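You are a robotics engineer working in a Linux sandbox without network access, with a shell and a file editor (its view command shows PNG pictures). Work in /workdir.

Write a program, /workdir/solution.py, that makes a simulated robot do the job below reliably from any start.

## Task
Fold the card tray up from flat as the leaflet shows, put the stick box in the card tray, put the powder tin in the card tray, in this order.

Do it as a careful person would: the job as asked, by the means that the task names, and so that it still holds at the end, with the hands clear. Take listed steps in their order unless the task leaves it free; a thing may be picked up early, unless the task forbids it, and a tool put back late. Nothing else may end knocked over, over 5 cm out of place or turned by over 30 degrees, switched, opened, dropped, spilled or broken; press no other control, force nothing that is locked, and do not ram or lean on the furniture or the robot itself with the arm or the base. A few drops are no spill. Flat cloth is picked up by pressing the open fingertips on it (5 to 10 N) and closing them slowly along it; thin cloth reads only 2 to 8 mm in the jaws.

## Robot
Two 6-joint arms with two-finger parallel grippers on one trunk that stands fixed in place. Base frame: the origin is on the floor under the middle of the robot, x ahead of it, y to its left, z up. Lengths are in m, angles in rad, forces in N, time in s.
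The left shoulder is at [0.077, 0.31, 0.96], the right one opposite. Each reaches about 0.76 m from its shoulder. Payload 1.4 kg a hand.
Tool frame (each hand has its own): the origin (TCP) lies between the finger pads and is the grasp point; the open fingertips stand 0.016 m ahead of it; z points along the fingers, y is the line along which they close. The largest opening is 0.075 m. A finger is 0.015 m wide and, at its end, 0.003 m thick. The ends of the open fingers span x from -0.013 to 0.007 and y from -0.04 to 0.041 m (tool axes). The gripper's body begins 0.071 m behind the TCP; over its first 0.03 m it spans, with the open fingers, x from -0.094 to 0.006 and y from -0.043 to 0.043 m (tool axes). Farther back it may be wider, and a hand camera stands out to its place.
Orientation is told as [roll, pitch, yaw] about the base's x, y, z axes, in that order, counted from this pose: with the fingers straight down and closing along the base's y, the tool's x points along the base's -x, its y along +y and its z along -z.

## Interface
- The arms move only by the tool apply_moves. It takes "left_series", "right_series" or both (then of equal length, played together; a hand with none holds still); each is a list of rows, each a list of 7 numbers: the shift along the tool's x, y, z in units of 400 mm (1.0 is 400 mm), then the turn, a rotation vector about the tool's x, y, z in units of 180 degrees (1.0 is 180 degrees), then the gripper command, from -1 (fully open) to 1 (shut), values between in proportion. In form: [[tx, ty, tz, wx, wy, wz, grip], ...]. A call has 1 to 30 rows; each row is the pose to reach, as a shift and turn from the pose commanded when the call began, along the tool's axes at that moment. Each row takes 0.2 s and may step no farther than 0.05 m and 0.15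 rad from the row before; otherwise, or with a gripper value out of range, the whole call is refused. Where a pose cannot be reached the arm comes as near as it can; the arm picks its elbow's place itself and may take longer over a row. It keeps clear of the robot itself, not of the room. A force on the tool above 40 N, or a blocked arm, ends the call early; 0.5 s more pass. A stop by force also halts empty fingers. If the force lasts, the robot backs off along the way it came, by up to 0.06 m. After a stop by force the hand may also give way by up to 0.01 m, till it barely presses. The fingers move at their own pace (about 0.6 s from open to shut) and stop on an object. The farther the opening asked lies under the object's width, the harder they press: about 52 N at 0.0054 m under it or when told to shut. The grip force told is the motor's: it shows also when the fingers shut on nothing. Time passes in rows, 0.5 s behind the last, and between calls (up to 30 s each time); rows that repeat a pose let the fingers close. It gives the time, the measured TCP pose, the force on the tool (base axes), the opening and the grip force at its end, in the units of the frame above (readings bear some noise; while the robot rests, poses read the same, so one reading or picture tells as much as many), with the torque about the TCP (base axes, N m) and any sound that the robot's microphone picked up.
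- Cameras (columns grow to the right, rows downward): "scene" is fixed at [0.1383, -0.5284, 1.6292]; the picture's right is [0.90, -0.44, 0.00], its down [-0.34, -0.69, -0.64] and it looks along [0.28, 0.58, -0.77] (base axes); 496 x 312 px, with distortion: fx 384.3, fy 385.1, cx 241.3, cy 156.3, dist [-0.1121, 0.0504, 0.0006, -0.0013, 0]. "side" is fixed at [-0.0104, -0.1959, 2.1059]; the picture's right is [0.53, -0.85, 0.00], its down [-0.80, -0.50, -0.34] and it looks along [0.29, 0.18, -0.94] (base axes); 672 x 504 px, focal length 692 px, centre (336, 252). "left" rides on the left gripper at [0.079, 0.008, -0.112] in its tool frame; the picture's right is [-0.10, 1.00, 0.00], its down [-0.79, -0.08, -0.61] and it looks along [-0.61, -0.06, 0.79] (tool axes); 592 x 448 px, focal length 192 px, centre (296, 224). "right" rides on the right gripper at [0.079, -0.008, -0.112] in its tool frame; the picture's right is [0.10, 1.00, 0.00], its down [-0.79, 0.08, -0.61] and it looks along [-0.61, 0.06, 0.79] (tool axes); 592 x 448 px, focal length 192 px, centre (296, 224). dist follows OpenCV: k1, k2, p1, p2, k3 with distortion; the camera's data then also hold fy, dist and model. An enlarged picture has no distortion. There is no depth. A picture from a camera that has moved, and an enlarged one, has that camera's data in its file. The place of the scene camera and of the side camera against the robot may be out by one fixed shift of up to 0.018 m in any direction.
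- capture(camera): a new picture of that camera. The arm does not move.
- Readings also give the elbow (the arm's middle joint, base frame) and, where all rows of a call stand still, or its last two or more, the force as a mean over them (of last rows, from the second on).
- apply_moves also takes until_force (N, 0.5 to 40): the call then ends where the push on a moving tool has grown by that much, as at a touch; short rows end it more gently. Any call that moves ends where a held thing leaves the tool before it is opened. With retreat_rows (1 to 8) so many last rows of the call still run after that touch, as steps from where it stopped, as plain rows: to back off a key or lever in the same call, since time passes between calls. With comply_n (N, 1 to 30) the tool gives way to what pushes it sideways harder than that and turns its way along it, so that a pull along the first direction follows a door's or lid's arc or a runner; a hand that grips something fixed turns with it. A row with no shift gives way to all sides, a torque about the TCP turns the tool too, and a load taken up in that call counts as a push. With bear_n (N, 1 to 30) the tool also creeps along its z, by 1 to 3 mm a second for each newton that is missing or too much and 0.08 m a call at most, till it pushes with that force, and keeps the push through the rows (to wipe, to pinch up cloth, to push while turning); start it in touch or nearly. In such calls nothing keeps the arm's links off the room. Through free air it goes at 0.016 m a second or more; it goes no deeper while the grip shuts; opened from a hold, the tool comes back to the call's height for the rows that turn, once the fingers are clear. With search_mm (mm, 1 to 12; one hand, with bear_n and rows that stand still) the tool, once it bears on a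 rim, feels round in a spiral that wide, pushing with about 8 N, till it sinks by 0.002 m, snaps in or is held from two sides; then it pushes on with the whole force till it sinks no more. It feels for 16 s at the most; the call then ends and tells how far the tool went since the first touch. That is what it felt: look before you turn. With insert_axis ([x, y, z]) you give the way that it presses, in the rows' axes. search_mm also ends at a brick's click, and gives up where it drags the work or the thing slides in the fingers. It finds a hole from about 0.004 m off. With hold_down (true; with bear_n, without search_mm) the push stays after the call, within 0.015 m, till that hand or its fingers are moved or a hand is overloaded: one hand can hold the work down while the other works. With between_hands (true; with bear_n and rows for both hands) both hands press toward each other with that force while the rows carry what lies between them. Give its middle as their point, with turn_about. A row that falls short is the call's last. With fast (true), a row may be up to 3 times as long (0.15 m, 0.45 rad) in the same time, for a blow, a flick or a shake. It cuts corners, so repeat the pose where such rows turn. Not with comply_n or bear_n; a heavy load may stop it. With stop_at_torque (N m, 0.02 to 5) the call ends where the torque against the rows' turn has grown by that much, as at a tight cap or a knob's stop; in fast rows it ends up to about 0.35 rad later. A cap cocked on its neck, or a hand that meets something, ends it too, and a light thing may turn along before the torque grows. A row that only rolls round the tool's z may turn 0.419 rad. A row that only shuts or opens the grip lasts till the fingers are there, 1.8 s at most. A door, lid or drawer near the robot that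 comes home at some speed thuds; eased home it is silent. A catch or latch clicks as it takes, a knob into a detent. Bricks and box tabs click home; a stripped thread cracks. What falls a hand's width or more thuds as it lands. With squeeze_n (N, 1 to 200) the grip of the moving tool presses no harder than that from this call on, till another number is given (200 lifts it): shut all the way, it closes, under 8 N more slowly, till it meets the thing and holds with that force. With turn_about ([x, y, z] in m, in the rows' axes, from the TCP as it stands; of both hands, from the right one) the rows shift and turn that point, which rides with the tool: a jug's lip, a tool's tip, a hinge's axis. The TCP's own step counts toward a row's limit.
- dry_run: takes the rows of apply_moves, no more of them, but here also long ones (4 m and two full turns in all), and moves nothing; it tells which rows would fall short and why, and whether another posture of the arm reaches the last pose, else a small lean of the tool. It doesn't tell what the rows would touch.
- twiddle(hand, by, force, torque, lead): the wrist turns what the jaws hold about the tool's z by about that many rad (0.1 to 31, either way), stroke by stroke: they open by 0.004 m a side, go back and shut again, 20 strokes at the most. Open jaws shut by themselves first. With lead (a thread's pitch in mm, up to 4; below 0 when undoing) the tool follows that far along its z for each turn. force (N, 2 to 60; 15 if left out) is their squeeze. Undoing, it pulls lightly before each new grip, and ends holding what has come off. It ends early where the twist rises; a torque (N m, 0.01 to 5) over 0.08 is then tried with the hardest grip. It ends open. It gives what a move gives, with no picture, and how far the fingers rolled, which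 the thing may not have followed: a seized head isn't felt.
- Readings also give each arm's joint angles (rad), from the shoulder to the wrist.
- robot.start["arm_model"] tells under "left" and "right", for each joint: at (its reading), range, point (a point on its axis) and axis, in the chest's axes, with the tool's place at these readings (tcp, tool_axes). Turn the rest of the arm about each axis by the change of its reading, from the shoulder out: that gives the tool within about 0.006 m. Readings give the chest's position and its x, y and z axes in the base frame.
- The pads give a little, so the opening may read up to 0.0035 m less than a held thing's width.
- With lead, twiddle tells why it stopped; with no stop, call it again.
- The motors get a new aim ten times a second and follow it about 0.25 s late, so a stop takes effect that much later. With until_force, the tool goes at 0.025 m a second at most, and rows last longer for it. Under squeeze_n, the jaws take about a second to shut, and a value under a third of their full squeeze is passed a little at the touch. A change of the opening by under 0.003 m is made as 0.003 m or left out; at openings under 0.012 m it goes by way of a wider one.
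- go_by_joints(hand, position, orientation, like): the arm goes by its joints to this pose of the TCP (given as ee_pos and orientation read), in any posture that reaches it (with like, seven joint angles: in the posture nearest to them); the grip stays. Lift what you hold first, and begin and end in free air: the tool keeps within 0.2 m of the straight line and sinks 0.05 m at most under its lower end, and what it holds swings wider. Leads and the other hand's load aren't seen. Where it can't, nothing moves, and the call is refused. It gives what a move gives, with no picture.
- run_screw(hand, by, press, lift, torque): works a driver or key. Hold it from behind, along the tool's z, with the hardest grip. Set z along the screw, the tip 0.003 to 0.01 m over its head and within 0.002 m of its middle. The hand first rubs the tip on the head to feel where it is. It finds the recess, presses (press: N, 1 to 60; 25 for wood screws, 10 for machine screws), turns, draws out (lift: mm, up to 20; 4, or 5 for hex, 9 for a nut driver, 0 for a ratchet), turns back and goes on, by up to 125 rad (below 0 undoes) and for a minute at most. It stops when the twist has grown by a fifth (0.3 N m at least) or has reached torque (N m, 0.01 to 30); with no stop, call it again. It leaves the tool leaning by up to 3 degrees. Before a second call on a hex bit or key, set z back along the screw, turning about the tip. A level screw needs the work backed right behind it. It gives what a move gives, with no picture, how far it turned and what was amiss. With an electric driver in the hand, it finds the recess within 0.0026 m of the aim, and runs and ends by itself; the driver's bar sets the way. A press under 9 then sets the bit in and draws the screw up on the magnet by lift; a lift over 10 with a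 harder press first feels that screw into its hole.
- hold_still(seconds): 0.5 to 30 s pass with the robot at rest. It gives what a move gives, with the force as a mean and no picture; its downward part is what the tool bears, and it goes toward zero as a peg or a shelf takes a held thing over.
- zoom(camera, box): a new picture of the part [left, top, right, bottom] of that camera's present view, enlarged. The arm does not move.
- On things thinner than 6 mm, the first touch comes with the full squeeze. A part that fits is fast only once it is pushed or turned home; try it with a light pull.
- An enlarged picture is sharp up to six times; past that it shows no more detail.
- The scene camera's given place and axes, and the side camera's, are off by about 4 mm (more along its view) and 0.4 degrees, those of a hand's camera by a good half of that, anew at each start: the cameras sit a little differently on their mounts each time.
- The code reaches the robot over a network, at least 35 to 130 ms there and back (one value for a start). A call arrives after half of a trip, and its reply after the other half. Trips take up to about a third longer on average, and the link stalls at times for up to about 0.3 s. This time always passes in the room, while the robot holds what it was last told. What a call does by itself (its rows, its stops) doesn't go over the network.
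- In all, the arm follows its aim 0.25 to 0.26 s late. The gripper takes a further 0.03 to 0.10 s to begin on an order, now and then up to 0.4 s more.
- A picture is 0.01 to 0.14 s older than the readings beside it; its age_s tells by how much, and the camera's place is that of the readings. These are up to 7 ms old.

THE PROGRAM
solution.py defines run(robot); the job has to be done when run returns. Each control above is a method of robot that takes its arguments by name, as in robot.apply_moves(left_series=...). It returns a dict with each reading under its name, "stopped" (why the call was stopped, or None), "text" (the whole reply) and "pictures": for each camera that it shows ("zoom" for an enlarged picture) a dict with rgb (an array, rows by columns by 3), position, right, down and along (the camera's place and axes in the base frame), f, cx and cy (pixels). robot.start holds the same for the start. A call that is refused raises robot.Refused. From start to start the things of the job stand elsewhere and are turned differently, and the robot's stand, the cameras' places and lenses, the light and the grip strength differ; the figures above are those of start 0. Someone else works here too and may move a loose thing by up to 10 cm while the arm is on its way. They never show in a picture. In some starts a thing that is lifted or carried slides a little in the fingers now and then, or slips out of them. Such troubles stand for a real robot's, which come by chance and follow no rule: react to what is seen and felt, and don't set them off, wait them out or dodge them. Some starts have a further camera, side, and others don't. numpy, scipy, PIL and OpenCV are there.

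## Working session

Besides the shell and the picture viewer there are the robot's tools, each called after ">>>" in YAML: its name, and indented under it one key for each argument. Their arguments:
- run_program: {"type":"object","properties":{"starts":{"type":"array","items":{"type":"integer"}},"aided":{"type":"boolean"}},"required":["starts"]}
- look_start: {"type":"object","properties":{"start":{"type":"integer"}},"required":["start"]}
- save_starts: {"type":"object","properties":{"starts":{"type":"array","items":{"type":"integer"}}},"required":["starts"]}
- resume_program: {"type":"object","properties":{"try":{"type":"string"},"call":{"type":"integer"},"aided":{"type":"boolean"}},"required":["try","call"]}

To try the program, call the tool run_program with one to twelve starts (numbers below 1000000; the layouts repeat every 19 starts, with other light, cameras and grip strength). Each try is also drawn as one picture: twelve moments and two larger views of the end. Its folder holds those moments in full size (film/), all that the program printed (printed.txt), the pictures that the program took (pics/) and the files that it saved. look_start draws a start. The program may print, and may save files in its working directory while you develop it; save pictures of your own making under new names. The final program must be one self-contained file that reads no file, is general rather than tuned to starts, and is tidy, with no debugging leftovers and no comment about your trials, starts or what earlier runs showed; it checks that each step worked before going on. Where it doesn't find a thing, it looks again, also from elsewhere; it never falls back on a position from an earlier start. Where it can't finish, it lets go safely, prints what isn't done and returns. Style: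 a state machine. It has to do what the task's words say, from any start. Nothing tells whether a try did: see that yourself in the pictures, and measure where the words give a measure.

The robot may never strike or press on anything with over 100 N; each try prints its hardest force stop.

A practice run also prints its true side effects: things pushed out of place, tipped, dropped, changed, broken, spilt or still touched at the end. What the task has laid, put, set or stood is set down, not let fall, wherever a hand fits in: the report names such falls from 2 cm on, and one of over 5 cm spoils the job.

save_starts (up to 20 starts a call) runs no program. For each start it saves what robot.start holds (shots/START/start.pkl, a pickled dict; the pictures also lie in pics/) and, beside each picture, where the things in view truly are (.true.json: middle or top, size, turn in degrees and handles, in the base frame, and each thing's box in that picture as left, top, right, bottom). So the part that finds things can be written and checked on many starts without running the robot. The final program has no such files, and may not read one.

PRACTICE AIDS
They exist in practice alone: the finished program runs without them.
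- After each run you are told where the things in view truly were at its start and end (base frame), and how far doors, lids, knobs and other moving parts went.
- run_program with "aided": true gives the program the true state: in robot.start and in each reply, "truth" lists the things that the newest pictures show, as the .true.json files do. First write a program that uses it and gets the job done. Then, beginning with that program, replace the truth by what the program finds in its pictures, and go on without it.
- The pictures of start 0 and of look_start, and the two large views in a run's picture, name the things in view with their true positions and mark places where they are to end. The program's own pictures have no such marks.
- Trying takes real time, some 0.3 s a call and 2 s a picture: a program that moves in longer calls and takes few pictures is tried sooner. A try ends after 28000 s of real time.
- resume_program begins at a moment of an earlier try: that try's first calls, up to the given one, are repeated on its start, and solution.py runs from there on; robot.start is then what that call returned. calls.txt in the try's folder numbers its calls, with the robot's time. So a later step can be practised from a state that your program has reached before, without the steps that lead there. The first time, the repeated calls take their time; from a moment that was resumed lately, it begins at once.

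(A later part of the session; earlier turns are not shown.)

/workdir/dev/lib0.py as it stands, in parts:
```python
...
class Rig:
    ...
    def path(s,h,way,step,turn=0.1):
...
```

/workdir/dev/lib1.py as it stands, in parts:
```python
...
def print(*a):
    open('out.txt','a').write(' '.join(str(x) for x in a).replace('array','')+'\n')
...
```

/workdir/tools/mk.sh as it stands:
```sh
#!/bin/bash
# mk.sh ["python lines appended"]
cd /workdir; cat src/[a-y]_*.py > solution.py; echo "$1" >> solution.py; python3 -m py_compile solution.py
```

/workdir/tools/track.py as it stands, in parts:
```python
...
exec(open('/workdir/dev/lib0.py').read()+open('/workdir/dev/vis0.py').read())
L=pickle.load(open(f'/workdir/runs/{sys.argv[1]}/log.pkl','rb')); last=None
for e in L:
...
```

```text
truly, parts that move: card tray left wall top turns from 90 (shut) to 0 (open) degrees: 0 at the start, 0 to 99.5 on the way, 87.5 at the end; card tray left inner wall turns from 90 (shut) to 0 (open) degrees: 0 at the start, 0 to 108.1 on the way, 91.7 at the end; card tray left outer wall turns from 90 (shut) to 0 (open) degrees: 0 at the start, 0 to 90.5 on the way, 89.5 at the end; card tray left back ear turns from 90 (shut) to 0 (open) degrees: 0 at the start, -27.9 to 150 on the way, 89.6 at the end; card tray left front ear turns from 90 (shut) to 0 (open) degrees: 0 at the start, -26.9 to 151 on the way, 89.6 at the end; card tray back wall turns from 90 (shut) to 0 (open) degrees: 0 at the start, 0 to 146.9 on the way, 89.9 at the end; card tray front wall turns from 90 (shut) to 0 (open) degrees: 0 at the start, 0 to 145.9 on the way, 90.1 at the end; card tray right back ear turns from 90 (shut) to 0 (open) degrees: 0 at the start, -27.9 to 152 on the way, 89.6 at the end
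Done.

start 131: the program ran to its end; ended at 1257 s after 495 calls; force stops 1, the hardest at 40 N; side effects: none; picture: runs/088_start131/film.png
truly, at the start (base frame, m): card tray middle [0.314, -0.12, 0.742], turned 104.0 degrees; stick box middle [0.356, 0.235, 0.751], turned -49.0 degrees; card tray inside top [0.31, -0.121, 0.743], turned 104.0 degrees; powder tin middle [0.527, -0.254, 0.762], turned 135.0 degrees; card tray left outer wall middle [0.346, -0.254, 0.742], turned to 0.0 degrees (shut 90.0, open 0.0); card tray right inner wall middle [0.267, 0.076, 0.742], turned to 0.0 degrees (shut 90.0, open 0.0); card tray right wall top middle [0.274, 0.045, 0.742], turned to 0.0 degrees (shut 90.0, open 0.0); card tray left wall top middle [0.354, -0.285, 0.742], turned to 0.0 degrees (shut 90.0, open 0.0); card tray right outer wall middle [0.282, 0.014, 0.742], turned to 0.0 degrees (shut 90.0, open 0.0); card tray left inner wall middle [0.361, -0.316, 0.742], turned to 0.0 degrees (shut 90.0, open 0.0); card tray left front ear middle [0.437, -0.229, 0.742], turned to 0.0 degrees (shut 90.0, open 0.0); card tray left back ear middle [0.254, -0.273, 0.742], turned to 0.0 degrees (shut 90.0, open 0.0); card tray right front ear middle [0.374, 0.033, 0.742], turned to 0.0 degrees (shut 90.0, open 0.0); card tray right back ear middle [0.191, -0.011, 0.742], turned to 0.0 degrees (shut 90.0, open 0.0); card tray front wall middle [0.407, -0.098, 0.742], turned to 0.0 degrees (shut 90.0, open 0.0); card tray back wall middle [0.221, -0.143, 0.742], turned to 0.0 degrees (shut 90.0, open 0.0)
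truly, at the end (base frame, m): card tray middle [0.365, -0.042, 0.742], turned 90.0 degrees; stick box middle [0.367, -0.013, 0.754], turned -90.0 degrees; card tray inside top [0.361, -0.042, 0.743], turned 90.0 degrees; powder tin middle [0.361, -0.103, 0.765], turned -44.0 degrees; card tray left wall top middle [0.365, -0.147, 0.8], turned to 86.8 degrees (shut 90.0, open 0.0); card tray left back ear middle [0.329, -0.147, 0.769], turned to 89.6 degrees (shut 90.0, open 0.0); card tray left outer wall middle [0.365, -0.151, 0.771], turned to 89.5 degrees (shut 90.0, open 0.0); card tray left inner wall middle [0.365, -0.143, 0.772], turned to 92.5 degrees (shut 90.0, open 0.0); card tray left front ear middle [0.402, -0.147, 0.77], turned to 89.6 degrees (shut 90.0, open 0.0); card tray right wall top middle [0.364, 0.063, 0.8], turned to 87.7 degrees (shut 90.0, open 0.0); card tray right back ear middle [0.328, 0.063, 0.769], turned to 89.6 degrees (shut 90.0, open 0.0); card tray right outer wall middle [0.364, 0.066, 0.771], turned to 89.5 degrees (shut 90.0, open 0.0); card tray right inner wall middle [0.364, 0.059, 0.772], turned to 91.6 degrees (shut 90.0, open 0.0); card tray right front ear middle [0.401, 0.063, 0.77], turned to 89.6 degrees (shut 90.0, open 0.0); card tray back wall middle [0.298, -0.042, 0.771], turned to 90.4 degrees (shut 90.0, open 0.0); card tray front wall middle [0.431, -0.042, 0.771], turned to 89.5 degrees (shut 90.0, open 0.0)
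truly, parts that move: card tray left outer wall turns from 90 (shut) to 0 (open) degrees: 0 at the start, 0 to 90.8 on the way, 89.5 at the end; card tray right inner wall turns from 90 (shut) to 0 (open) degrees: 0 at the start, 0 to 107 on the way, 91.6 at the end; card tray right wall top turns from 90 (shut) to 0 (open) degrees: 0 at the start, 0 to 100 on the way, 87.7 at the end; card tray left wall top turns from 90 (shut) to 0 (open) degrees: 0 at the start, -0.1 to 98.4 on the way, 86.8 at the end; card tray right outer wall turns from 90 (shut) to 0 (open) degrees: 0 at the start, 0 to 90.5 on the way, 89.5 at the end; card tray left inner wall turns from 90 (shut) to 0 (open) degrees: 0 at the start, 0 to 111.5 on the way, 92.5 at the end; card tray left front ear turns from 90 (shut) to 0 (open) degrees: 0 at the start, -5.8 to 155.4 on the way, 89.6 at the end; card tray left back ear turns from 90 (shut) to 0 (open) degrees: 0 at the start, -27.9 to 151.3 on the way, 89.6 at the end
fold_wall: the right arm stopped short: stopped in row 1 (left hand): the force on the tool passed its limit at 40 N (the readings are from after the stop); the commanded pose is now the measured one
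Done.

start 134: the program ran to its end; ended at 1137 s after 465 calls; force stops 0; side effects: none; picture: runs/088_start134/film.png
truly, at the start (base frame, m): card tray middle [0.328, 0.004, 0.735], turned -53.0 degrees; stick box middle [0.454, 0.35, 0.744], turned -176.0 degrees; card tray inside top [0.331, 0.007, 0.736], turned -53.0 degrees; powder tin middle [0.493, -0.265, 0.755], turned -172.0 degrees; card tray left back ear middle [0.323, 0.169, 0.735], turned to 0.0 degrees (shut 90.0, open 0.0); card tray back wall middle [0.405, 0.061, 0.735], turned to 0.0 degrees (shut 90.0, open 0.0); card tray left outer wall middle [0.246, 0.115, 0.735], turned to 0.0 degrees (shut 90.0, open 0.0); card tray left wall top middle [0.227, 0.141, 0.735], turned to 0.0 degrees (shut 90.0, open 0.0); card tray left inner wall middle [0.208, 0.166, 0.735], turned to 0.0 degrees (shut 90.0, open 0.0); card tray left front ear middle [0.172, 0.056, 0.735], turned to 0.0 degrees (shut 90.0, open 0.0); card tray front wall middle [0.251, -0.053, 0.735], turned to 0.0 degrees (shut 90.0, open 0.0); card tray right back ear middle [0.484, -0.048, 0.735], turned to 0.0 degrees (shut 90.0, open 0.0); card tray right outer wall middle [0.41, -0.106, 0.735], turned to 0.0 degrees (shut 90.0, open 0.0); leaflet middle [0.624, -0.028, 0.866], turned -88.0 degrees; card tray right wall top middle [0.429, -0.132, 0.735], turned to 0.0 degrees (shut 90.0, open 0.0); card tray right front ear middle [0.332, -0.16, 0.735], turned to 0.0 degrees (shut 90.0, open 0.0)
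truly, at the end (base frame, m): card tray middle [0.364, -0.002, 0.735], turned -91.0 degrees; stick box middle [0.361, 0.025, 0.747], turned 89.0 degrees; card tray inside top [0.368, -0.002, 0.736], turned -91.0 degrees; powder tin middle [0.359, -0.067, 0.758], turned -82.0 degrees; card tray right wall top middle [0.364, -0.107, 0.793], turned to 87.9 degrees (shut 90.0, open 0.0); card tray left wall top middle [0.365, 0.103, 0.793], turned to 88.2 degrees (shut 90.0, open 0.0); card tray right front ear middle [0.327, -0.107, 0.763], turned to 89.6 degrees (shut 90.0, open 0.0); card tray right outer wall middle [0.363, -0.111, 0.764], turned to 89.5 degrees (shut 90.0, open 0.0); card tray left front ear middle [0.329, 0.103, 0.763], turned to 89.6 degrees (shut 90.0, open 0.0); card tray right inner wall middle [0.364, -0.104, 0.765], turned to 91.4 degrees (shut 90.0, open 0.0); card tray left outer wall middle [0.366, 0.106, 0.764], turned to 89.5 degrees (shut 90.0, open 0.0); card tray left inner wall middle [0.365, 0.099, 0.764], turned to 91.1 degrees (shut 90.0, open 0.0); card tray right back ear middle [0.401, -0.108, 0.763], turned to 89.6 degrees (shut 90.0, open 0.0); card tray left back ear middle [0.402, 0.103, 0.763], turned to 89.6 degrees (shut 90.0, open 0.0); card tray front wall middle [0.298, -0.002, 0.764], turned to 89.6 degrees (shut 90.0, open 0.0); card tray back wall middle [0.431, -0.003, 0.764], turned to 89.4 degrees (shut 90.0, open 0.0)
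truly, parts that move: card tray left back ear turns from 90 (shut) to 0 (open) degrees: 0 at the start, -27.9 to 153.1 on the way, 89.6 at the end; card tray back wall turns from 90 (shut) to 0 (open) degrees: 0 at the start, 0 to 146.8 on the way, 89.4 at the end; card tray left outer wall turns from 90 (shut) to 0 (open) degrees: 0 at the start, -0.1 to 90.5 on the way, 89.5 at the end; card tray left wall top turns from 90 (shut) to 0 (open) degrees: 0 at the start, 0 to 99.5 on the way, 88.2 at the end; card tray left inner wall turns from 90 (shut) to 0 (open) degrees: 0 at the start, 0 to 107.2 on the way, 91.1 at the end; card tray left front ear turns from 90 (shut) to 0 (open) degrees: 0 at the start, -21.4 to 151.1 on the way, 89.6 at the end; card tray front wall turns from 90 (shut) to 0 (open) degrees: 0 at the start, 0 to 144 on the way, 89.6 at the end; card tray right back ear turns from 90 (shut) to 0 (open) degrees: 0 at the start, -27.9 to 152.1 on the way, 89.6 at the end
Done.

start 142: the program ran to its end; ended at 1077 s after 433 calls; force stops 0; side effects: none; picture: runs/088_start142/film.png
truly, at the start (base frame, m): card tray middle [0.477, -0.064, 0.743], turned -70.0 degrees; stick box middle [0.708, 0.13, 0.753], turned -93.0 degrees; card tray inside top [0.481, -0.062, 0.745], turned -70.0 degrees; powder tin middle [0.517, -0.414, 0.764], turned -40.0 degrees; card tray front wall middle [0.388, -0.097, 0.743], turned to 0.0 degrees (shut 90.0, open 0.0); card tray right front ear middle [0.436, -0.223, 0.743], turned to 0.0 degrees (shut 90.0, open 0.0); card tray left front ear middle [0.342, 0.03, 0.743], turned to 0.0 degrees (shut 90.0, open 0.0); card tray right outer wall middle [0.525, -0.193, 0.743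], turned to 0.0 degrees (shut 90.0, open 0.0); card tray right wall top middle [0.537, -0.223, 0.743], turned to 0.0 degrees (shut 90.0, open 0.0); card tray right inner wall middle [0.548, -0.253, 0.743], turned to 0.0 degrees (shut 90.0, open 0.0); card tray left outer wall middle [0.43, 0.065, 0.743], turned to 0.0 degrees (shut 90.0, open 0.0); card tray left wall top middle [0.418, 0.095, 0.743], turned to 0.0 degrees (shut 90.0, open 0.0); card tray left inner wall middle [0.407, 0.125, 0.743], turned to 0.0 degrees (shut 90.0, open 0.0); card tray back wall middle [0.567, -0.031, 0.743], turned to 0.0 degrees (shut 90.0, open 0.0); card tray right back ear middle [0.613, -0.157, 0.743], turned to 0.0 degrees (shut 90.0, open 0.0); card tray left back ear middle [0.519, 0.095, 0.743], turned to 0.0 degrees (shut 90.0, open 0.0)
truly, at the end (base frame, m): card tray middle [0.391, -0.013, 0.743], turned -88.0 degrees; stick box middle [0.385, 0.02, 0.756], turned -89.0 degrees; card tray inside top [0.395, -0.013, 0.745], turned -88.0 degrees; powder tin middle [0.39, -0.078, 0.767], turned -8.0 degrees; card tray right wall top middle [0.395, -0.118, 0.801], turned to 87.7 degrees (shut 90.0, open 0.0); card tray right front ear middle [0.358, -0.12, 0.771], turned to 89.6 degrees (shut 90.0, open 0.0); card tray right outer wall middle [0.395, -0.121, 0.772], turned to 89.5 degrees (shut 90.0, open 0.0); card tray left wall top middle [0.387, 0.092, 0.801], turned to 88.9 degrees (shut 90.0, open 0.0); card tray right inner wall middle [0.395, -0.114, 0.773], turned to 91.6 degrees (shut 90.0, open 0.0); card tray left front ear middle [0.35, 0.091, 0.771], turned to 89.6 degrees (shut 90.0, open 0.0); card tray left outer wall middle [0.386, 0.095, 0.772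], turned to 89.5 degrees (shut 90.0, open 0.0); card tray left inner wall middle [0.387, 0.088, 0.773], turned to 90.4 degrees (shut 90.0, open 0.0); card tray right back ear middle [0.432, -0.117, 0.771], turned to 89.6 degrees (shut 90.0, open 0.0); card tray left back ear middle [0.423, 0.094, 0.771], turned to 89.6 degrees (shut 90.0, open 0.0); card tray front wall middle [0.324, -0.016, 0.772], turned to 89.4 degrees (shut 90.0, open 0.0); card tray back wall middle [0.457, -0.01, 0.772], turned to 89.7 degrees (shut 90.0, open 0.0)
truly, parts that move: card tray front wall turns from 90 (shut) to 0 (open) degrees: 0 at the start, 0 to 140.9 on the way, 89.4 at the end; card tray right front ear turns from 90 (shut) to 0 (open) degrees: 0 at the start, -12.8 to 150.3 on the way, 89.6 at the end; card tray left front ear turns from 90 (shut) to 0 (open) degrees: 0 at the start, -12.8 to 151.4 on the way, 89.6 at the end; card tray right outer wall turns from 90 (shut) to 0 (open) degrees: 0 at the start, 0 to 90.8 on the way, 89.5 at the end; card tray right wall top turns from 90 (shut) to 0 (open) degrees: 0 at the start, 0 to 98.4 on the way, 87.7 at the end; card tray right inner wall turns from 90 (shut) to 0 (open) degrees: 0 at the start, 0 to 111.8 on the way, 91.6 at the end; card tray left outer wall turns from 90 (shut) to 0 (open) degrees: 0 at the start, 0 to 90.5 on the way, 89.5 at the end; card tray left wall top turns from 90 (shut) to 0 (open) degrees: 0 at the start, 0 to 99.8 on the way, 88.9 at the end
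pack: the left arm stopped short: stopped in row 11 (left hand): the held thing left the tool; the commanded pose is now the measured one
Done.

start 143: the program ran to its end; ended at 1092 s after 446 calls; force stops 0; side effects: none; picture: runs/088_start143/film.png
truly, at the start (base frame, m): card tray middle [0.303, 0.166, 0.749], turned -59.0 degrees; stick box middle [0.424, 0.426, 0.759], turned 142.0 degrees; card tray inside top [0.306, 0.168, 0.751], turned -59.0 degrees; powder tin middle [0.46, -0.131, 0.77], turned 161.0 degrees; card tray left inner wall middle [0.2, 0.34, 0.749], turned to 0.0 degrees (shut 90.0, open 0.0); card tray right inner wall middle [0.406, -0.007, 0.749], turned to 0.0 degrees (shut 90.0, open 0.0); card tray left wall top middle [0.216, 0.312, 0.749], turned to 0.0 degrees (shut 90.0, open 0.0); card tray right wall top middle [0.39, 0.02, 0.749], turned to 0.0 degrees (shut 90.0, open 0.0); card tray right front ear middle [0.291, 0.002, 0.749], turned to 0.0 degrees (shut 90.0, open 0.0); card tray left back ear middle [0.315, 0.33, 0.749], turned to 0.0 degrees (shut 90.0, open 0.0); card tray left outer wall middle [0.233, 0.285, 0.749], turned to 0.0 degrees (shut 90.0, open 0.0); card tray right outer wall middle [0.373, 0.048, 0.749], turned to 0.0 degrees (shut 90.0, open 0.0); card tray left front ear middle [0.153, 0.234, 0.749], turned to 0.0 degrees (shut 90.0, open 0.0); card tray right back ear middle [0.453, 0.099, 0.749], turned to 0.0 degrees (shut 90.0, open 0.0)
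truly, at the end (base frame, m): card tray middle [0.357, -0.055, 0.749], turned -71.0 degrees; stick box middle [0.348, -0.03, 0.762], turned 109.0 degrees; card tray inside top [0.361, -0.054, 0.751], turned -71.0 degrees; powder tin middle [0.372, -0.117, 0.773], turned 2.0 degrees; card tray right front ear middle [0.356, -0.166, 0.777], turned to 89.6 degrees (shut 90.0, open 0.0); card tray right wall top middle [0.39, -0.155, 0.807], turned to 88.1 degrees (shut 90.0, open 0.0); card tray right outer wall middle [0.391, -0.158, 0.779], turned to 89.5 degrees (shut 90.0, open 0.0); card tray right inner wall middle [0.389, -0.151, 0.779], turned to 91.2 degrees (shut 90.0, open 0.0); card tray right back ear middle [0.425, -0.143, 0.777], turned to 89.6 degrees (shut 90.0, open 0.0); card tray front wall middle [0.294, -0.076, 0.778], turned to 90.4 degrees (shut 90.0, open 0.0); card tray left wall top middle [0.323, 0.045, 0.807], turned to 88.1 degrees (shut 90.0, open 0.0); card tray left outer wall middle [0.322, 0.048, 0.779], turned to 89.5 degrees (shut 90.0, open 0.0); card tray left back ear middle [0.358, 0.056, 0.777], turned to 89.6 degrees (shut 90.0, open 0.0); card tray left inner wall middle [0.325, 0.041, 0.779], turned to 91.2 degrees (shut 90.0, open 0.0); card tray left front ear middle [0.289, 0.033, 0.777], turned to 89.6 degrees (shut 90.0, open 0.0); leaflet middle [0.57, 0.146, 0.88], turned -76.0 degrees
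truly, parts that move: card tray left inner wall turns from 90 (shut) to 0 (open) degrees: 0 at the start, -1.5 to 112.4 on the way, 91.2 at the end; card tray right inner wall turns from 90 (shut) to 0 (open) degrees: 0 at the start, 0 to 111.3 on the way, 91.2 at the end; card tray left wall top turns from 90 (shut) to 0 (open) degrees: 0 at the start, -1.5 to 99.6 on the way, 88.1 at the end; card tray right wall top turns from 90 (shut) to 0 (open) degrees: 0 at the start, 0 to 99.2 on the way, 88.1 at the end; card tray right front ear turns from 90 (shut) to 0 (open) degrees: 0 at the start, -27.9 to 150.6 on the way, 89.6 at the end; card tray left back ear turns from 90 (shut) to 0 (open) degrees: 0 at the start, -11.2 to 152.4 on the way, 89.6 at the end; card tray left outer wall turns from 90 (shut) to 0 (open) degrees: 0 at the start, -0.5 to 90.5 on the way, 89.5 at the end; card tray right outer wall turns from 90 (shut) to 0 (open) degrees: 0 at the start, 0 to 91 on the way, 89.5 at the end
Done.
```

```bash
cd /workdir && cp solution.py dev/solution_088.py; tools/mk.sh "STOP_AFTER='raise_end'; MAX_TROUBLE=3"
```

```text
(no output)
```

View /workdir/runs/088_start129/film.png

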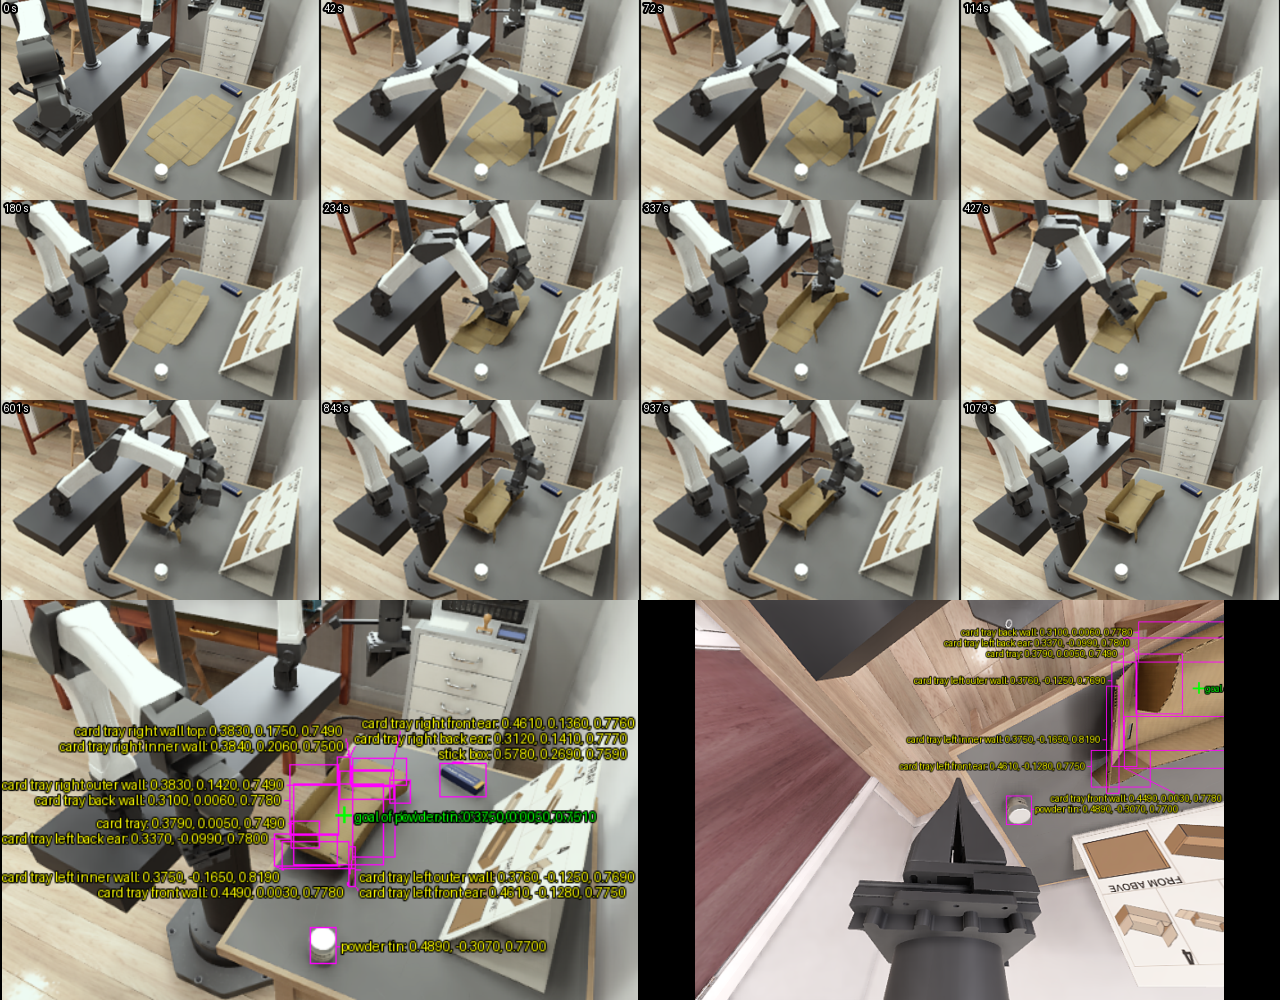

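>>> run_program:
  starts: [129]
  aided: true

```text
start 129: the program ran to its end; ended at 535 s after 206 calls; force stops 0; side effects: card tray front is still touched; card tray right front ear is still touched; picture: runs/089_start129/film.png
truly, at the start (base frame, m): card tray middle [0.5, -0.036, 0.749], turned 75.0 degrees; stick box middle [0.578, 0.269, 0.759], turned 160.0 degrees; card tray inside top [0.496, -0.035, 0.751], turned 75.0 degrees; powder tin middle [0.489, -0.307, 0.77], turned 102.0 degrees; card tray left inner wall middle [0.447, -0.231, 0.749], turned to 0.0 degrees (shut 90.0, open 0.0); card tray left wall top middle [0.455, -0.2, 0.749], turned to 0.0 degrees (shut 90.0, open 0.0)
truly, at the end (base frame, m): card tray middle [0.396, 0.002, 0.749], turned 86.0 degrees; stick box middle [0.578, 0.269, 0.759], turned 160.0 degrees; card tray inside top [0.392, 0.002, 0.751], turned 86.0 degrees; powder tin middle [0.489, -0.307, 0.77], turned 102.0 degrees; card tray right front ear middle [0.478, 0.131, 0.777], turned to -5.8 degrees (shut 90.0, open 0.0); card tray right outer wall middle [0.407, 0.139, 0.75], turned to 0.8 degrees (shut 90.0, open 0.0); card tray front wall middle [0.465, -0.003, 0.778], turned to 85.7 degrees (shut 90.0, open 0.0); card tray right wall top middle [0.409, 0.172, 0.75], turned to 0.4 degrees (shut 90.0, open 0.0); card tray right inner wall middle [0.411, 0.203, 0.751], turned to 0.2 degrees (shut 90.0, open 0.0); card tray right back ear middle [0.336, 0.142, 0.777], turned to -1.2 degrees (shut 90.0, open 0.0); card tray back wall middle [0.327, 0.007, 0.778], turned to 83.9 degrees (shut 90.0, open 0.0); card tray left front ear middle [0.427, -0.106, 0.779], turned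 to 89.0 degrees (shut 90.0, open 0.0); card tray left back ear middle [0.349, -0.099, 0.78], turned to 91.7 degrees (shut 90.0, open 0.0); card tray left outer wall middle [0.387, -0.124, 0.772], turned to 51.2 degrees (shut 90.0, open 0.0); card tray left inner wall middle [0.384, -0.154, 0.828], turned to 1.4 degrees (shut 90.0, open 0.0); card tray left wall top middle [0.385, -0.143, 0.798], turned to 17.5 degrees (shut 90.0, open 0.0)
truly, parts that move: card tray left inner wall turns from 90 (shut) to 0 (open) degrees: 0 at the start, 0 to 12.2 on the way, 1.4 at the end; card tray left wall top turns from 90 (shut) to 0 (open) degrees: 0 at the start, 0 to 34.2 on the way, 17.5 at the end; card tray right back ear turns from 90 (shut) to 0 (open) degrees: 0 at the start, -12.5 to 0 on the way, -1.2 at the end; card tray right inner wall turns from 90 (shut) to 0 (open) degrees: 0 at the start, 0 to 0.2 on the way, 0.2 at the end; card tray right wall top turns from 90 (shut) to 0 (open) degrees: 0 at the start, 0 to 0.4 on the way, 0.4 at the end; card tray right outer wall turns from 90 (shut) to 0 (open) degrees: 0 at the start, 0 to 2.1 on the way, 0.8 at the end; card tray back wall turns from 90 (shut) to 0 (open) degrees: 0 at the start, 0 to 140.7 on the way, 83.9 at the end; card tray right front ear turns from 90 (shut) to 0 (open) degrees: 0 at the start, -28.9 to 0.1 on the way, -5.8 at the end
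```

```bash
cd /workdir && cat runs/089_start129/out.txt; awk 'NR>=195 && NR<=262' runs/088_start129/calls.txt | awk '{printf "%s:%s:%s ",$1,$2,substr($4,1,3)}'; echo; tail -12 runs/089_start129/calls.txt | awk '{printf "%s:%s:%s ",$1,$2,substr($4,1,3)}'; echo; ls runs/088_start129/pics/*.png | xargs -n1 basename | tr '\n' ' ' | sed 's/.png//g; s/_left/l/g; s/_right/r/g'; ls runs/088_start129/film; sed -n 1,249p src/c_plan.py | awk '/^def ear_strokes/,/^def seat_strokes/'
```

```text
14 survey | W 0 0 @[500 -36] -15 
22 crease_walls room 16 l [-75 -135]-11[-23 -6] pin [-20 91]-143[37 0] | W 44 18 @[397 -1] -2 
73 fold_wall -1 room 20 l [-80 -123]0[-15 0] pin [20 20]90[37 0] | W 84 18 L e -1 0 R e -1 0 @[400 -3] -5 
96 fold_wall 1 room 16 l [-80 136]0[-15 0] pin [50 -20]60[12 -7] | W 84 88 L e -1 -14 R e -1 -14 @[398 -4] -4 
125 fold_ear 1 -1 room 20 r [151 -88]-173[28 -22] pin [-70 -68]-1[-12 -4] | W 86 88 L e -1 -14 R e 92 -14 @[397 -4] -3 
150 fold_ear 1 1 room 20 r [139 106]146[29 8] pin [-70 68]1[-12 4] | W 84 85 L e -1 -14 R e 92 89 @[395 -3] -4 
176 raise_end 1 room 6 r [237 0]90[24 0] pin [-90 68]2[-24 4] | W 84 86 L e -1 -6 o 1 0 0 R e 92 89 o 51 18 1 @[396 2] -4 
END 206 sim 534 real 658 cpu 42
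195:517.2:app 196:520.6:app 197:521.4:go_ 198:521.5:cap 199:524.6:app 200:524.7:cap 201:528.0:app 202:529.3:app 203:531.5:app 204:537.3:app 205:549.9:hol 206:552.8:app 207:555.8:app 208:556.6:go_ 209:556.7:cap 210:566.9:app 211:567.7:go_ 212:569.6:app 213:570.8:app 214:571.9:hol 215:573.5:app 216:579.9:app 217:580.7:go_ 218:587.3:app 219:588.1:go_ 220:588.2:cap 221:591.2:app 222:592.4:hol 223:594.0:app 224:600.6:app 225:601.8:app 226:602.6:go_ 227:602.7:cap 228:605.2:app 229:605.3:cap 230:609.4:app 231:620.0:hol 232:623.5:app 233:630.1:app 234:631.0:app 235:631.8:go_ 236:631.9:cap 237:638.0:app 238:638.8:go_ 239:639.8:app 240:646.4:app 241:647.2:app 242:648.1:go_ 243:648.2:cap 244:650.6:app 245:650.6:cap 246:655.0:app 247:665.5:hol 248:669.0:app 249:675.6:app 250:676.5:app 251:677.3:go_ 252:677.4:cap 253:683.6:app 254:684.5:go_ 255:686.1:app 256:687.7:app 257:688.8:hol 258:690.4:app 259:697.1:app 260:697.9:go_ 261:703.7:app 262:704.5:go_ 
195:492.4:cap 196:495.6:app 197:496.8:app 198:499.1:app 199:505.1:app 200:517.7:hol 201:520.5:app 202:523.5:app 203:524.4:go_ 204:524.5:cap 205:533.7:app 206:534.5:go_ 
000l 000r 000_scene 000_side 001l 003l 005l 008l 009r 011r 013r 016r 019l 020r 024l 025r 033r 041l 043l 070r 078r 085r 098l 105r 111l 113l 123l 126l 137l 143r 145r 155r 158r 169r 175l 177l 187l 191l 201l 209r 211r 219r 231l 237r 239r 249r 261l 269r 271r 278r 286r 288r 296r 307l 309l 315r 321r 333l 338l 345r 347r 355r 366l 374r 376r 383r 390r 392r 398r 410l 412l 417r 423r 435l 440l 447r 449r 456r 00_0s.png
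01_42s.png
02_72s.png
03_114s.png
04_180s.png
05_234s.png
06_337s.png
07_427s.png
08_601s.png
09_843s.png
10_937s.png
11_1079s.png
def ear_strokes(su, sv, folds, depth):
    """Sweeps an ear in with shut fingers. A touch low down and far out is best: it spares the wall."""
    rise, inward = (swung(sv * V, Z, min(folds['wall', sv], 90) + more) for more in (0, 90))
    root, start = vec(su * EAR_U, sv * FLOOR_V, 0) + 24 * rise, folds['ear', su, sv]
    for web, side, back in itertools.product(range(120, -31, -30), (0, 15, 30), (-8, 0, 12, 24)):
        hold, ways, cost = stance(90 + su * web, (su * side, -back, 0)), [], side / 30 + abs(back) / 24
        blade = BLADE @ hold.T
        blade = blade[blade[:, 2] < 28]
        path = [(start, 14, 66, 0), (start, 14, 0, 0)] + [(angle, 0, 0, 0) for angle in np.linspace(start, 105, 5)]
        for angle, clear, up, wait in path + [(128, 0, 0, 0), (depth, 0, 0, 10), (125, 0, 0, 0), (100, 3, 0, 0),
                                              (80, 8, 0, 0), (80, 8, 66, 0)]:
            along, push = (swung(su * U, inward, angle + more) for more in (0, 90))
            touch = blade[(blade @ push).argmax()]
            at = root + (50 - touch @ along / 2) * along - push * (touch @ push + clear) + Z * up
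            ways.append(Way(at, hold, 0, force=push * (not clear), pace=12, wait=wait))
            cost += (touch[2] / 20 + touch @ push / 8) * (angle < 40) + max(-touch @ along - 12, 0) / 20
        yield Stroke(cost, LEFT if su < 0 else RIGHT, ways)


def end_stances():
    """Stances that close along the tray, each with the degrees by which it leans toward the robot."""
    return [(back, stance(90, -back * V)) for back in (0, 10, 20, 30)]


def on_flap(su, outer, bend, along, off=0):
    """A point of an inner wall, `off` mm before the face that ends up inside the tray."""
    out, top = su * U, min(0.7 * bend, 90)
    return (out * FLOOR_U + Z * CARD / 2 + OUTER * swung(out, Z, outer) + TOP * swung(out, Z, outer + top)
            + along * swung(out, Z, outer + bend) + off * swung(out, Z, outer + bend - 90))


def raise_strokes(su):
    """Scoops an end flap up, stands it against the long walls and breaks its upper crease."""
    out = su * U
    for lean, (back, upright) in itertools.product((25, 15), end_stances()):
        def push(at, force=0, wait=0, lean=lean):
            hold = turn(su * V * math.radians(lean)) @ upright
            return Way(at, hold, OPEN, fingertip(hold, out, OPEN), -out * force, 8 if force else 15, wait)

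        def under(angle, bite, clear=0):
            return out * (FLOOR_U + clear) + FLAP * swung(out, Z, angle) - bite * swung(Z, out, lean)

        low = 15 + back / 10
        ways = [push(under(low, 26, 22) + 80 * Z), push(under(low, 26, 22) + 5 * Z), push(under(low, 26), 1.5)]
        ways += [push(under(angle, bite), 1.5) for angle, bite in ((28, 24), (45, 22), (60, 24), (75, 28))]
        ways += [push(on_flap(su, 88, 12, 25, 2), 2, lean=10), push(on_flap(su, 90, 35, 25, 2), 4, lean=5),
                 push(on_flap(su, 90, 60, 30, 2), 3, 12, 5), push(on_flap(su, 70, 45, 30, 2), lean=5),
                 push(on_flap(su, 50, 30, 30, 12), lean=5), push(on_flap(su, 50, 30, 30, 12) + 50 * Z, lean=5)]
        yield Stroke((back + 25 - lean) / 2, LEFT if su < 0 else RIGHT, ways)


def roll_strokes(su, folds):
    """Rolls the inner wall over with one finger, then pinches the double wall till its tabs take."""
    out, outer, bend = su * U, folds['outer', su], folds['top', su] + folds['inner', su]
    for back, upright in end_stances():
        def press(outer, bend, off=2, shift=0 * Z, down=0, opening=66, pace=6, along=40, push=0):
            hold = turn(su * V * math.radians(np.clip(115 - outer - bend, 0, 15))) @ upright
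            return Way(on_flap(su, outer, bend, along, off) + shift, hold, opening, fingertip(hold, -out, opening),
                       -down * Z - push * out, pace)

        overhang = max(0, (INNER - 28) * math.cos(math.radians(outer + bend)))
        ways = [press(outer, bend, 2, (overhang + clear) * out + up * Z, pace=15, along=28)
                for clear, up in ((24, 55), (24, 0), (3, 0))]
        for slope, along in ((100, 28), (130, 30), (155, 34), (175, 38)):
            risen = min(outer + 0.48 * (slope - outer - bend), 86)
            if slope > outer + bend:
                ways.append(press(risen, slope - risen, down=1, along=along, push=1))
        ways += [press(86, 112, down=4), press(86, 126, down=4, opening=56)]
        ways += [press(87, 137, 1, down=3, opening=44, pace=4), press(88, 146, 1, down=3, opening=38, pace=4)]
        ways.append(Way(out * (FLOOR_U - 3.3) + Z * 19, upright, 0, pace=8, wait=3))
        yield Stroke(back / 4, LEFT if su < 0 else RIGHT, ways)


def seat_strokes(su):
```

```bash
cd /workdir && P=runs/088_start129/pics; python - <<'EOF'
import cv2,glob,numpy as np,os
P='/workdir/runs/088_start129/'
caps=[l.split()[:2] for l in open(P+'calls.txt') if 'capture' in l]
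fs=[f for f in sorted(glob.glob(P+'pics/*.png')) if '/000' not in f]
print(len(caps),len(fs))
ims=[]
for (n,t),f in zip(caps,fs):
    if 168<=int(n)<=240:
        im=cv2.imread(f); cv2.putText(im,f'{n} {t}s {os.path.basename(f)}',(5,25),0,.8,(0,0,255),2); ims.append(cv2.resize(im,(400,303),interpolation=cv2.INTER_AREA))
ims+=[0*ims[0]]*(-len(ims)%4); cv2.imwrite('/tmp/m.png',np.vstack([np.hstack(ims[i:i+4]) for i in range(0,len(ims),4)]))
EOF
awk 'NR>=60 && NR<=196' runs/088_start129/calls.txt | awk '{printf "%s:%d:%s ",$1,$2,substr($4,1,1)}'
```

```text
74 74
60:137:c 61:142:a 62:143:g 63:145:a 64:149:a 65:149:g 66:150:c 67:155:a 68:156:g 69:156:a 70:158:a 71:159:h 72:161:a 73:167:a 74:167:g 75:172:a 76:173:g 77:173:c 78:179:a 79:180:g 80:189:a 81:190:g 82:190:c 83:193:a 84:195:a 85:201:a 86:201:g 87:202:c 88:204:a 89:204:c 90:207:a 91:208:h 92:210:a 93:215:h 94:218:a 95:234:h 96:238:a 97:238:c 98:245:a 99:246:g 100:246:c 101:251:a 102:252:g 103:258:a 104:259:a 105:264:a 106:265:g 107:270:a 108:271:g 109:271:c 110:274:a 111:276:a 112:283:a 113:283:g 114:283:c 115:286:a 116:286:c 117:289:a 118:290:h 119:292:a 120:298:h 121:301:a 122:317:h 123:320:a 124:321:c 125:330:a 126:330:g 127:330:c 128:336:a 129:337:g 130:342:a 131:344:a 132:349:a 133:350:g 134:355:a 135:356:g 136:356:c 137:359:a 138:361:a 139:368:a 140:369:a 141:370:g 142:370:c 143:373:a 144:373:c 145:375:a 146:376:h 147:378:a 148:384:h 149:387:a 150:403:h 151:407:a 152:407:c 153:416:a 154:417:a 155:418:g 156:418:c 157:423:a 158:424:g 159:426:a 160:428:a 161:433:a 162:434:g 163:439:a 164:440:g 165:440:c 166:443:a 167:444:h 168:446:a 169:453:a 170:454:a 171:454:g 172:454:c 173:457:a 174:458:c 175:461:a 176:472:h 177:475:a 178:482:a 179:484:a 180:484:g 181:485:c 182:490:a 183:491:g 184:493:a 185:494:a 186:495:h 187:497:a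 188:502:a 189:503:g 190:509:a 191:510:g 192:510:c 193:514:a 194:515:h 195:517:a 196:520:a 
```

View /tmp/m.png

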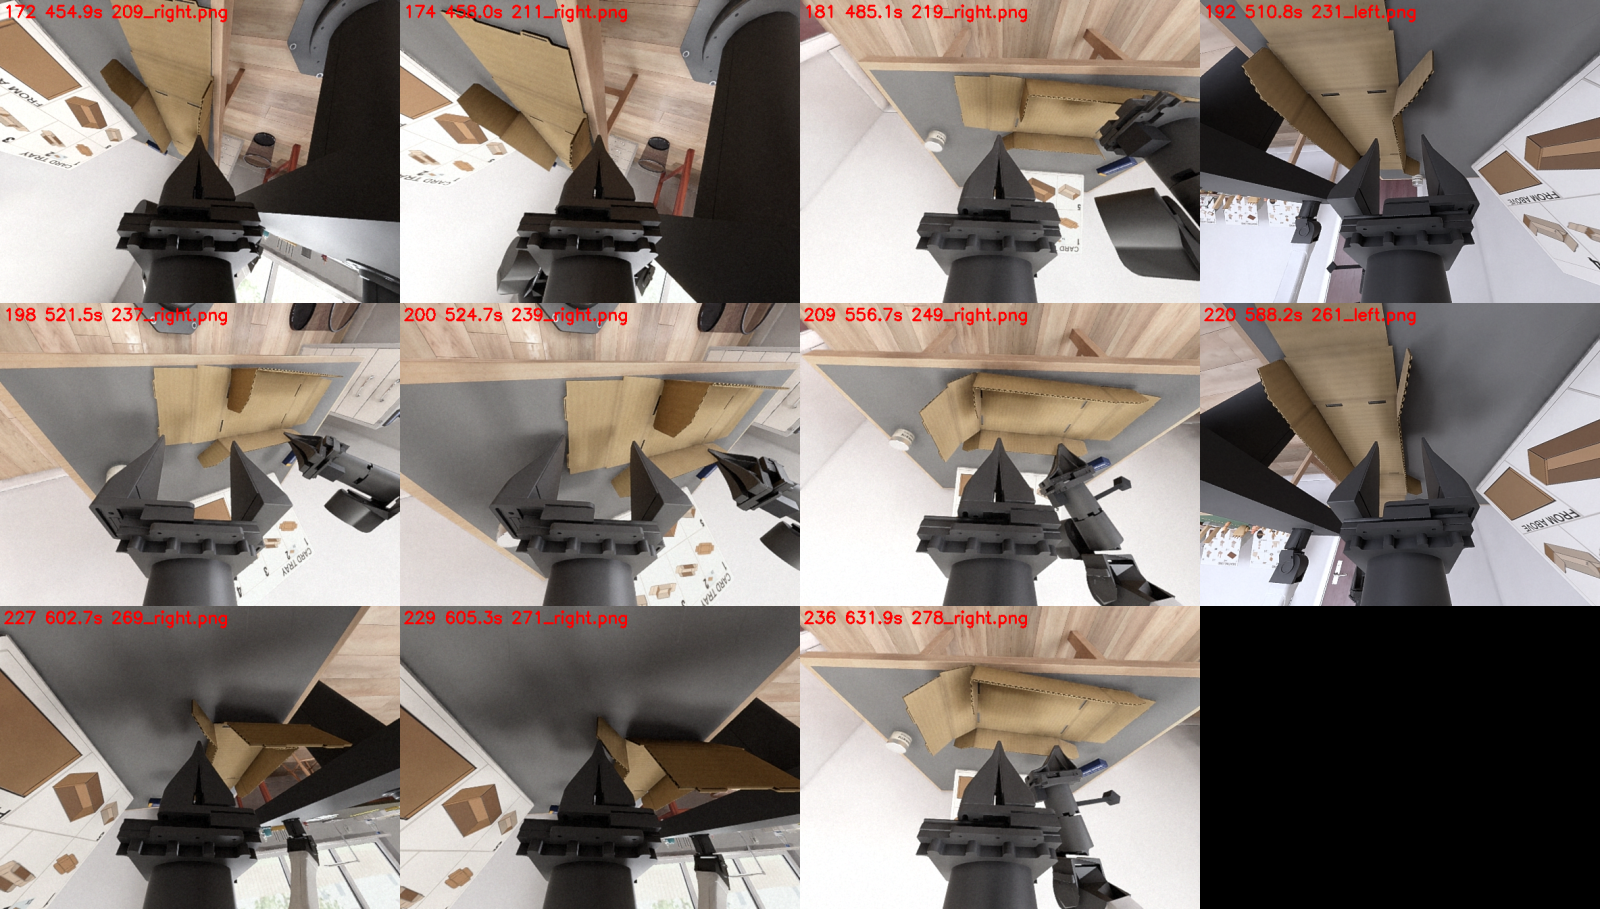

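```bash
cd /workdir && cat > tools/upics.py <<'EOF'
"""upics.py RUN "calls" cols width: pictures of an unaided run"""
import cv2,glob,numpy as np,os,sys
P=f'/workdir/runs/{sys.argv[1]}/'; want=eval(sys.argv[2]); C=int(sys.argv[3]); W=int(sys.argv[4])
caps=[l.split()[:2] for l in open(P+'calls.txt') if 'capture' in l]
fs=[f for f in sorted(glob.glob(P+'pics/*.png')) if '/000' not in f]; ims=[]
for (n,t),f in zip(caps,fs):
    if int(n) in want:
        im=cv2.imread(f); cv2.putText(im,f'{n} {t}s {os.path.basename(f)}',(5,25),0,.8,(0,0,255),2); ims.append(cv2.resize(im,(W,W*448//592),interpolation=cv2.INTER_AREA))
ims+=[0*ims[0]]*(-len(ims)%C); cv2.imwrite('/tmp/m.png',np.vstack([np.hstack(ims[i:i+C]) for i in range(0,len(ims),C)]))
EOF
python tools/upics.py 088_start129 "116,124,127,144,152,156" 3 450; awk '/^def wall_strokes/,/^def ear_strokes/' src/c_plan.py; grep -n "^PARTS\|^HINGES\|^FLAPS" -A1 src/*.py
```

```text
def wall_strokes(sv, folds):
    """Grips a long wall and tips it inward; then the outer finger alone presses it right over."""
    out = sv * V
    for hand, u, side, tip in itertools.product(HANDS, (80, 55, 30), (0, 15, 25), (27, 20)):
        upright, hinge = stance(90 + 90 * END[hand], END[hand] * side * U), vec(END[hand] * u, sv * FLOOR_V, 2)

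        def tipped(angle):
            return turn(sv * U * math.radians(angle)) @ upright

        def press(angle, lean, push, wait=0):
            return Way(hinge + 44 * swung(out, Z, angle) + out + Z, tipped(lean), 28, fingertip(upright, out, 28),
                       push * swung(out, Z, angle + 90 + max(angle - 120, 0) / 2), 6, wait)

        ways = grip_ways(hinge[0], sv, upright, folds)
        ways.append(Way(hinge + 34 * swung(out, Z, 90 + tip), tipped(tip), 0, pace=8, wait=5))
        ways += [press(122, tip, 3.5), press(135, tip, 6), press(149, 20, 15, 15), press(125, 15, 3)]
        ways += [Way(hinge + 6 * out + up * Z, upright, 50, pace=12) for up in (42, 95)]
        yield Stroke(side / 5 + (27 - tip) / 2, hand, ways)


def ear_strokes(su, sv, folds, depth):
src/a_geom.py:297:FLAPS = {su: [(name, su) for name in ('outer', 'top', 'inner')] for su in (-1, 1)}
src/a_geom.py:298:PARTS = [[('wall', sv)] for sv in (-1, 1)] + [[('ear', su, sv)] for su in (-1, 1) for sv in (-1, 1)] + list(FLAPS.values())
src/a_geom.py:299:HINGES = sum(PARTS, [])
src/a_geom.py-300-
```

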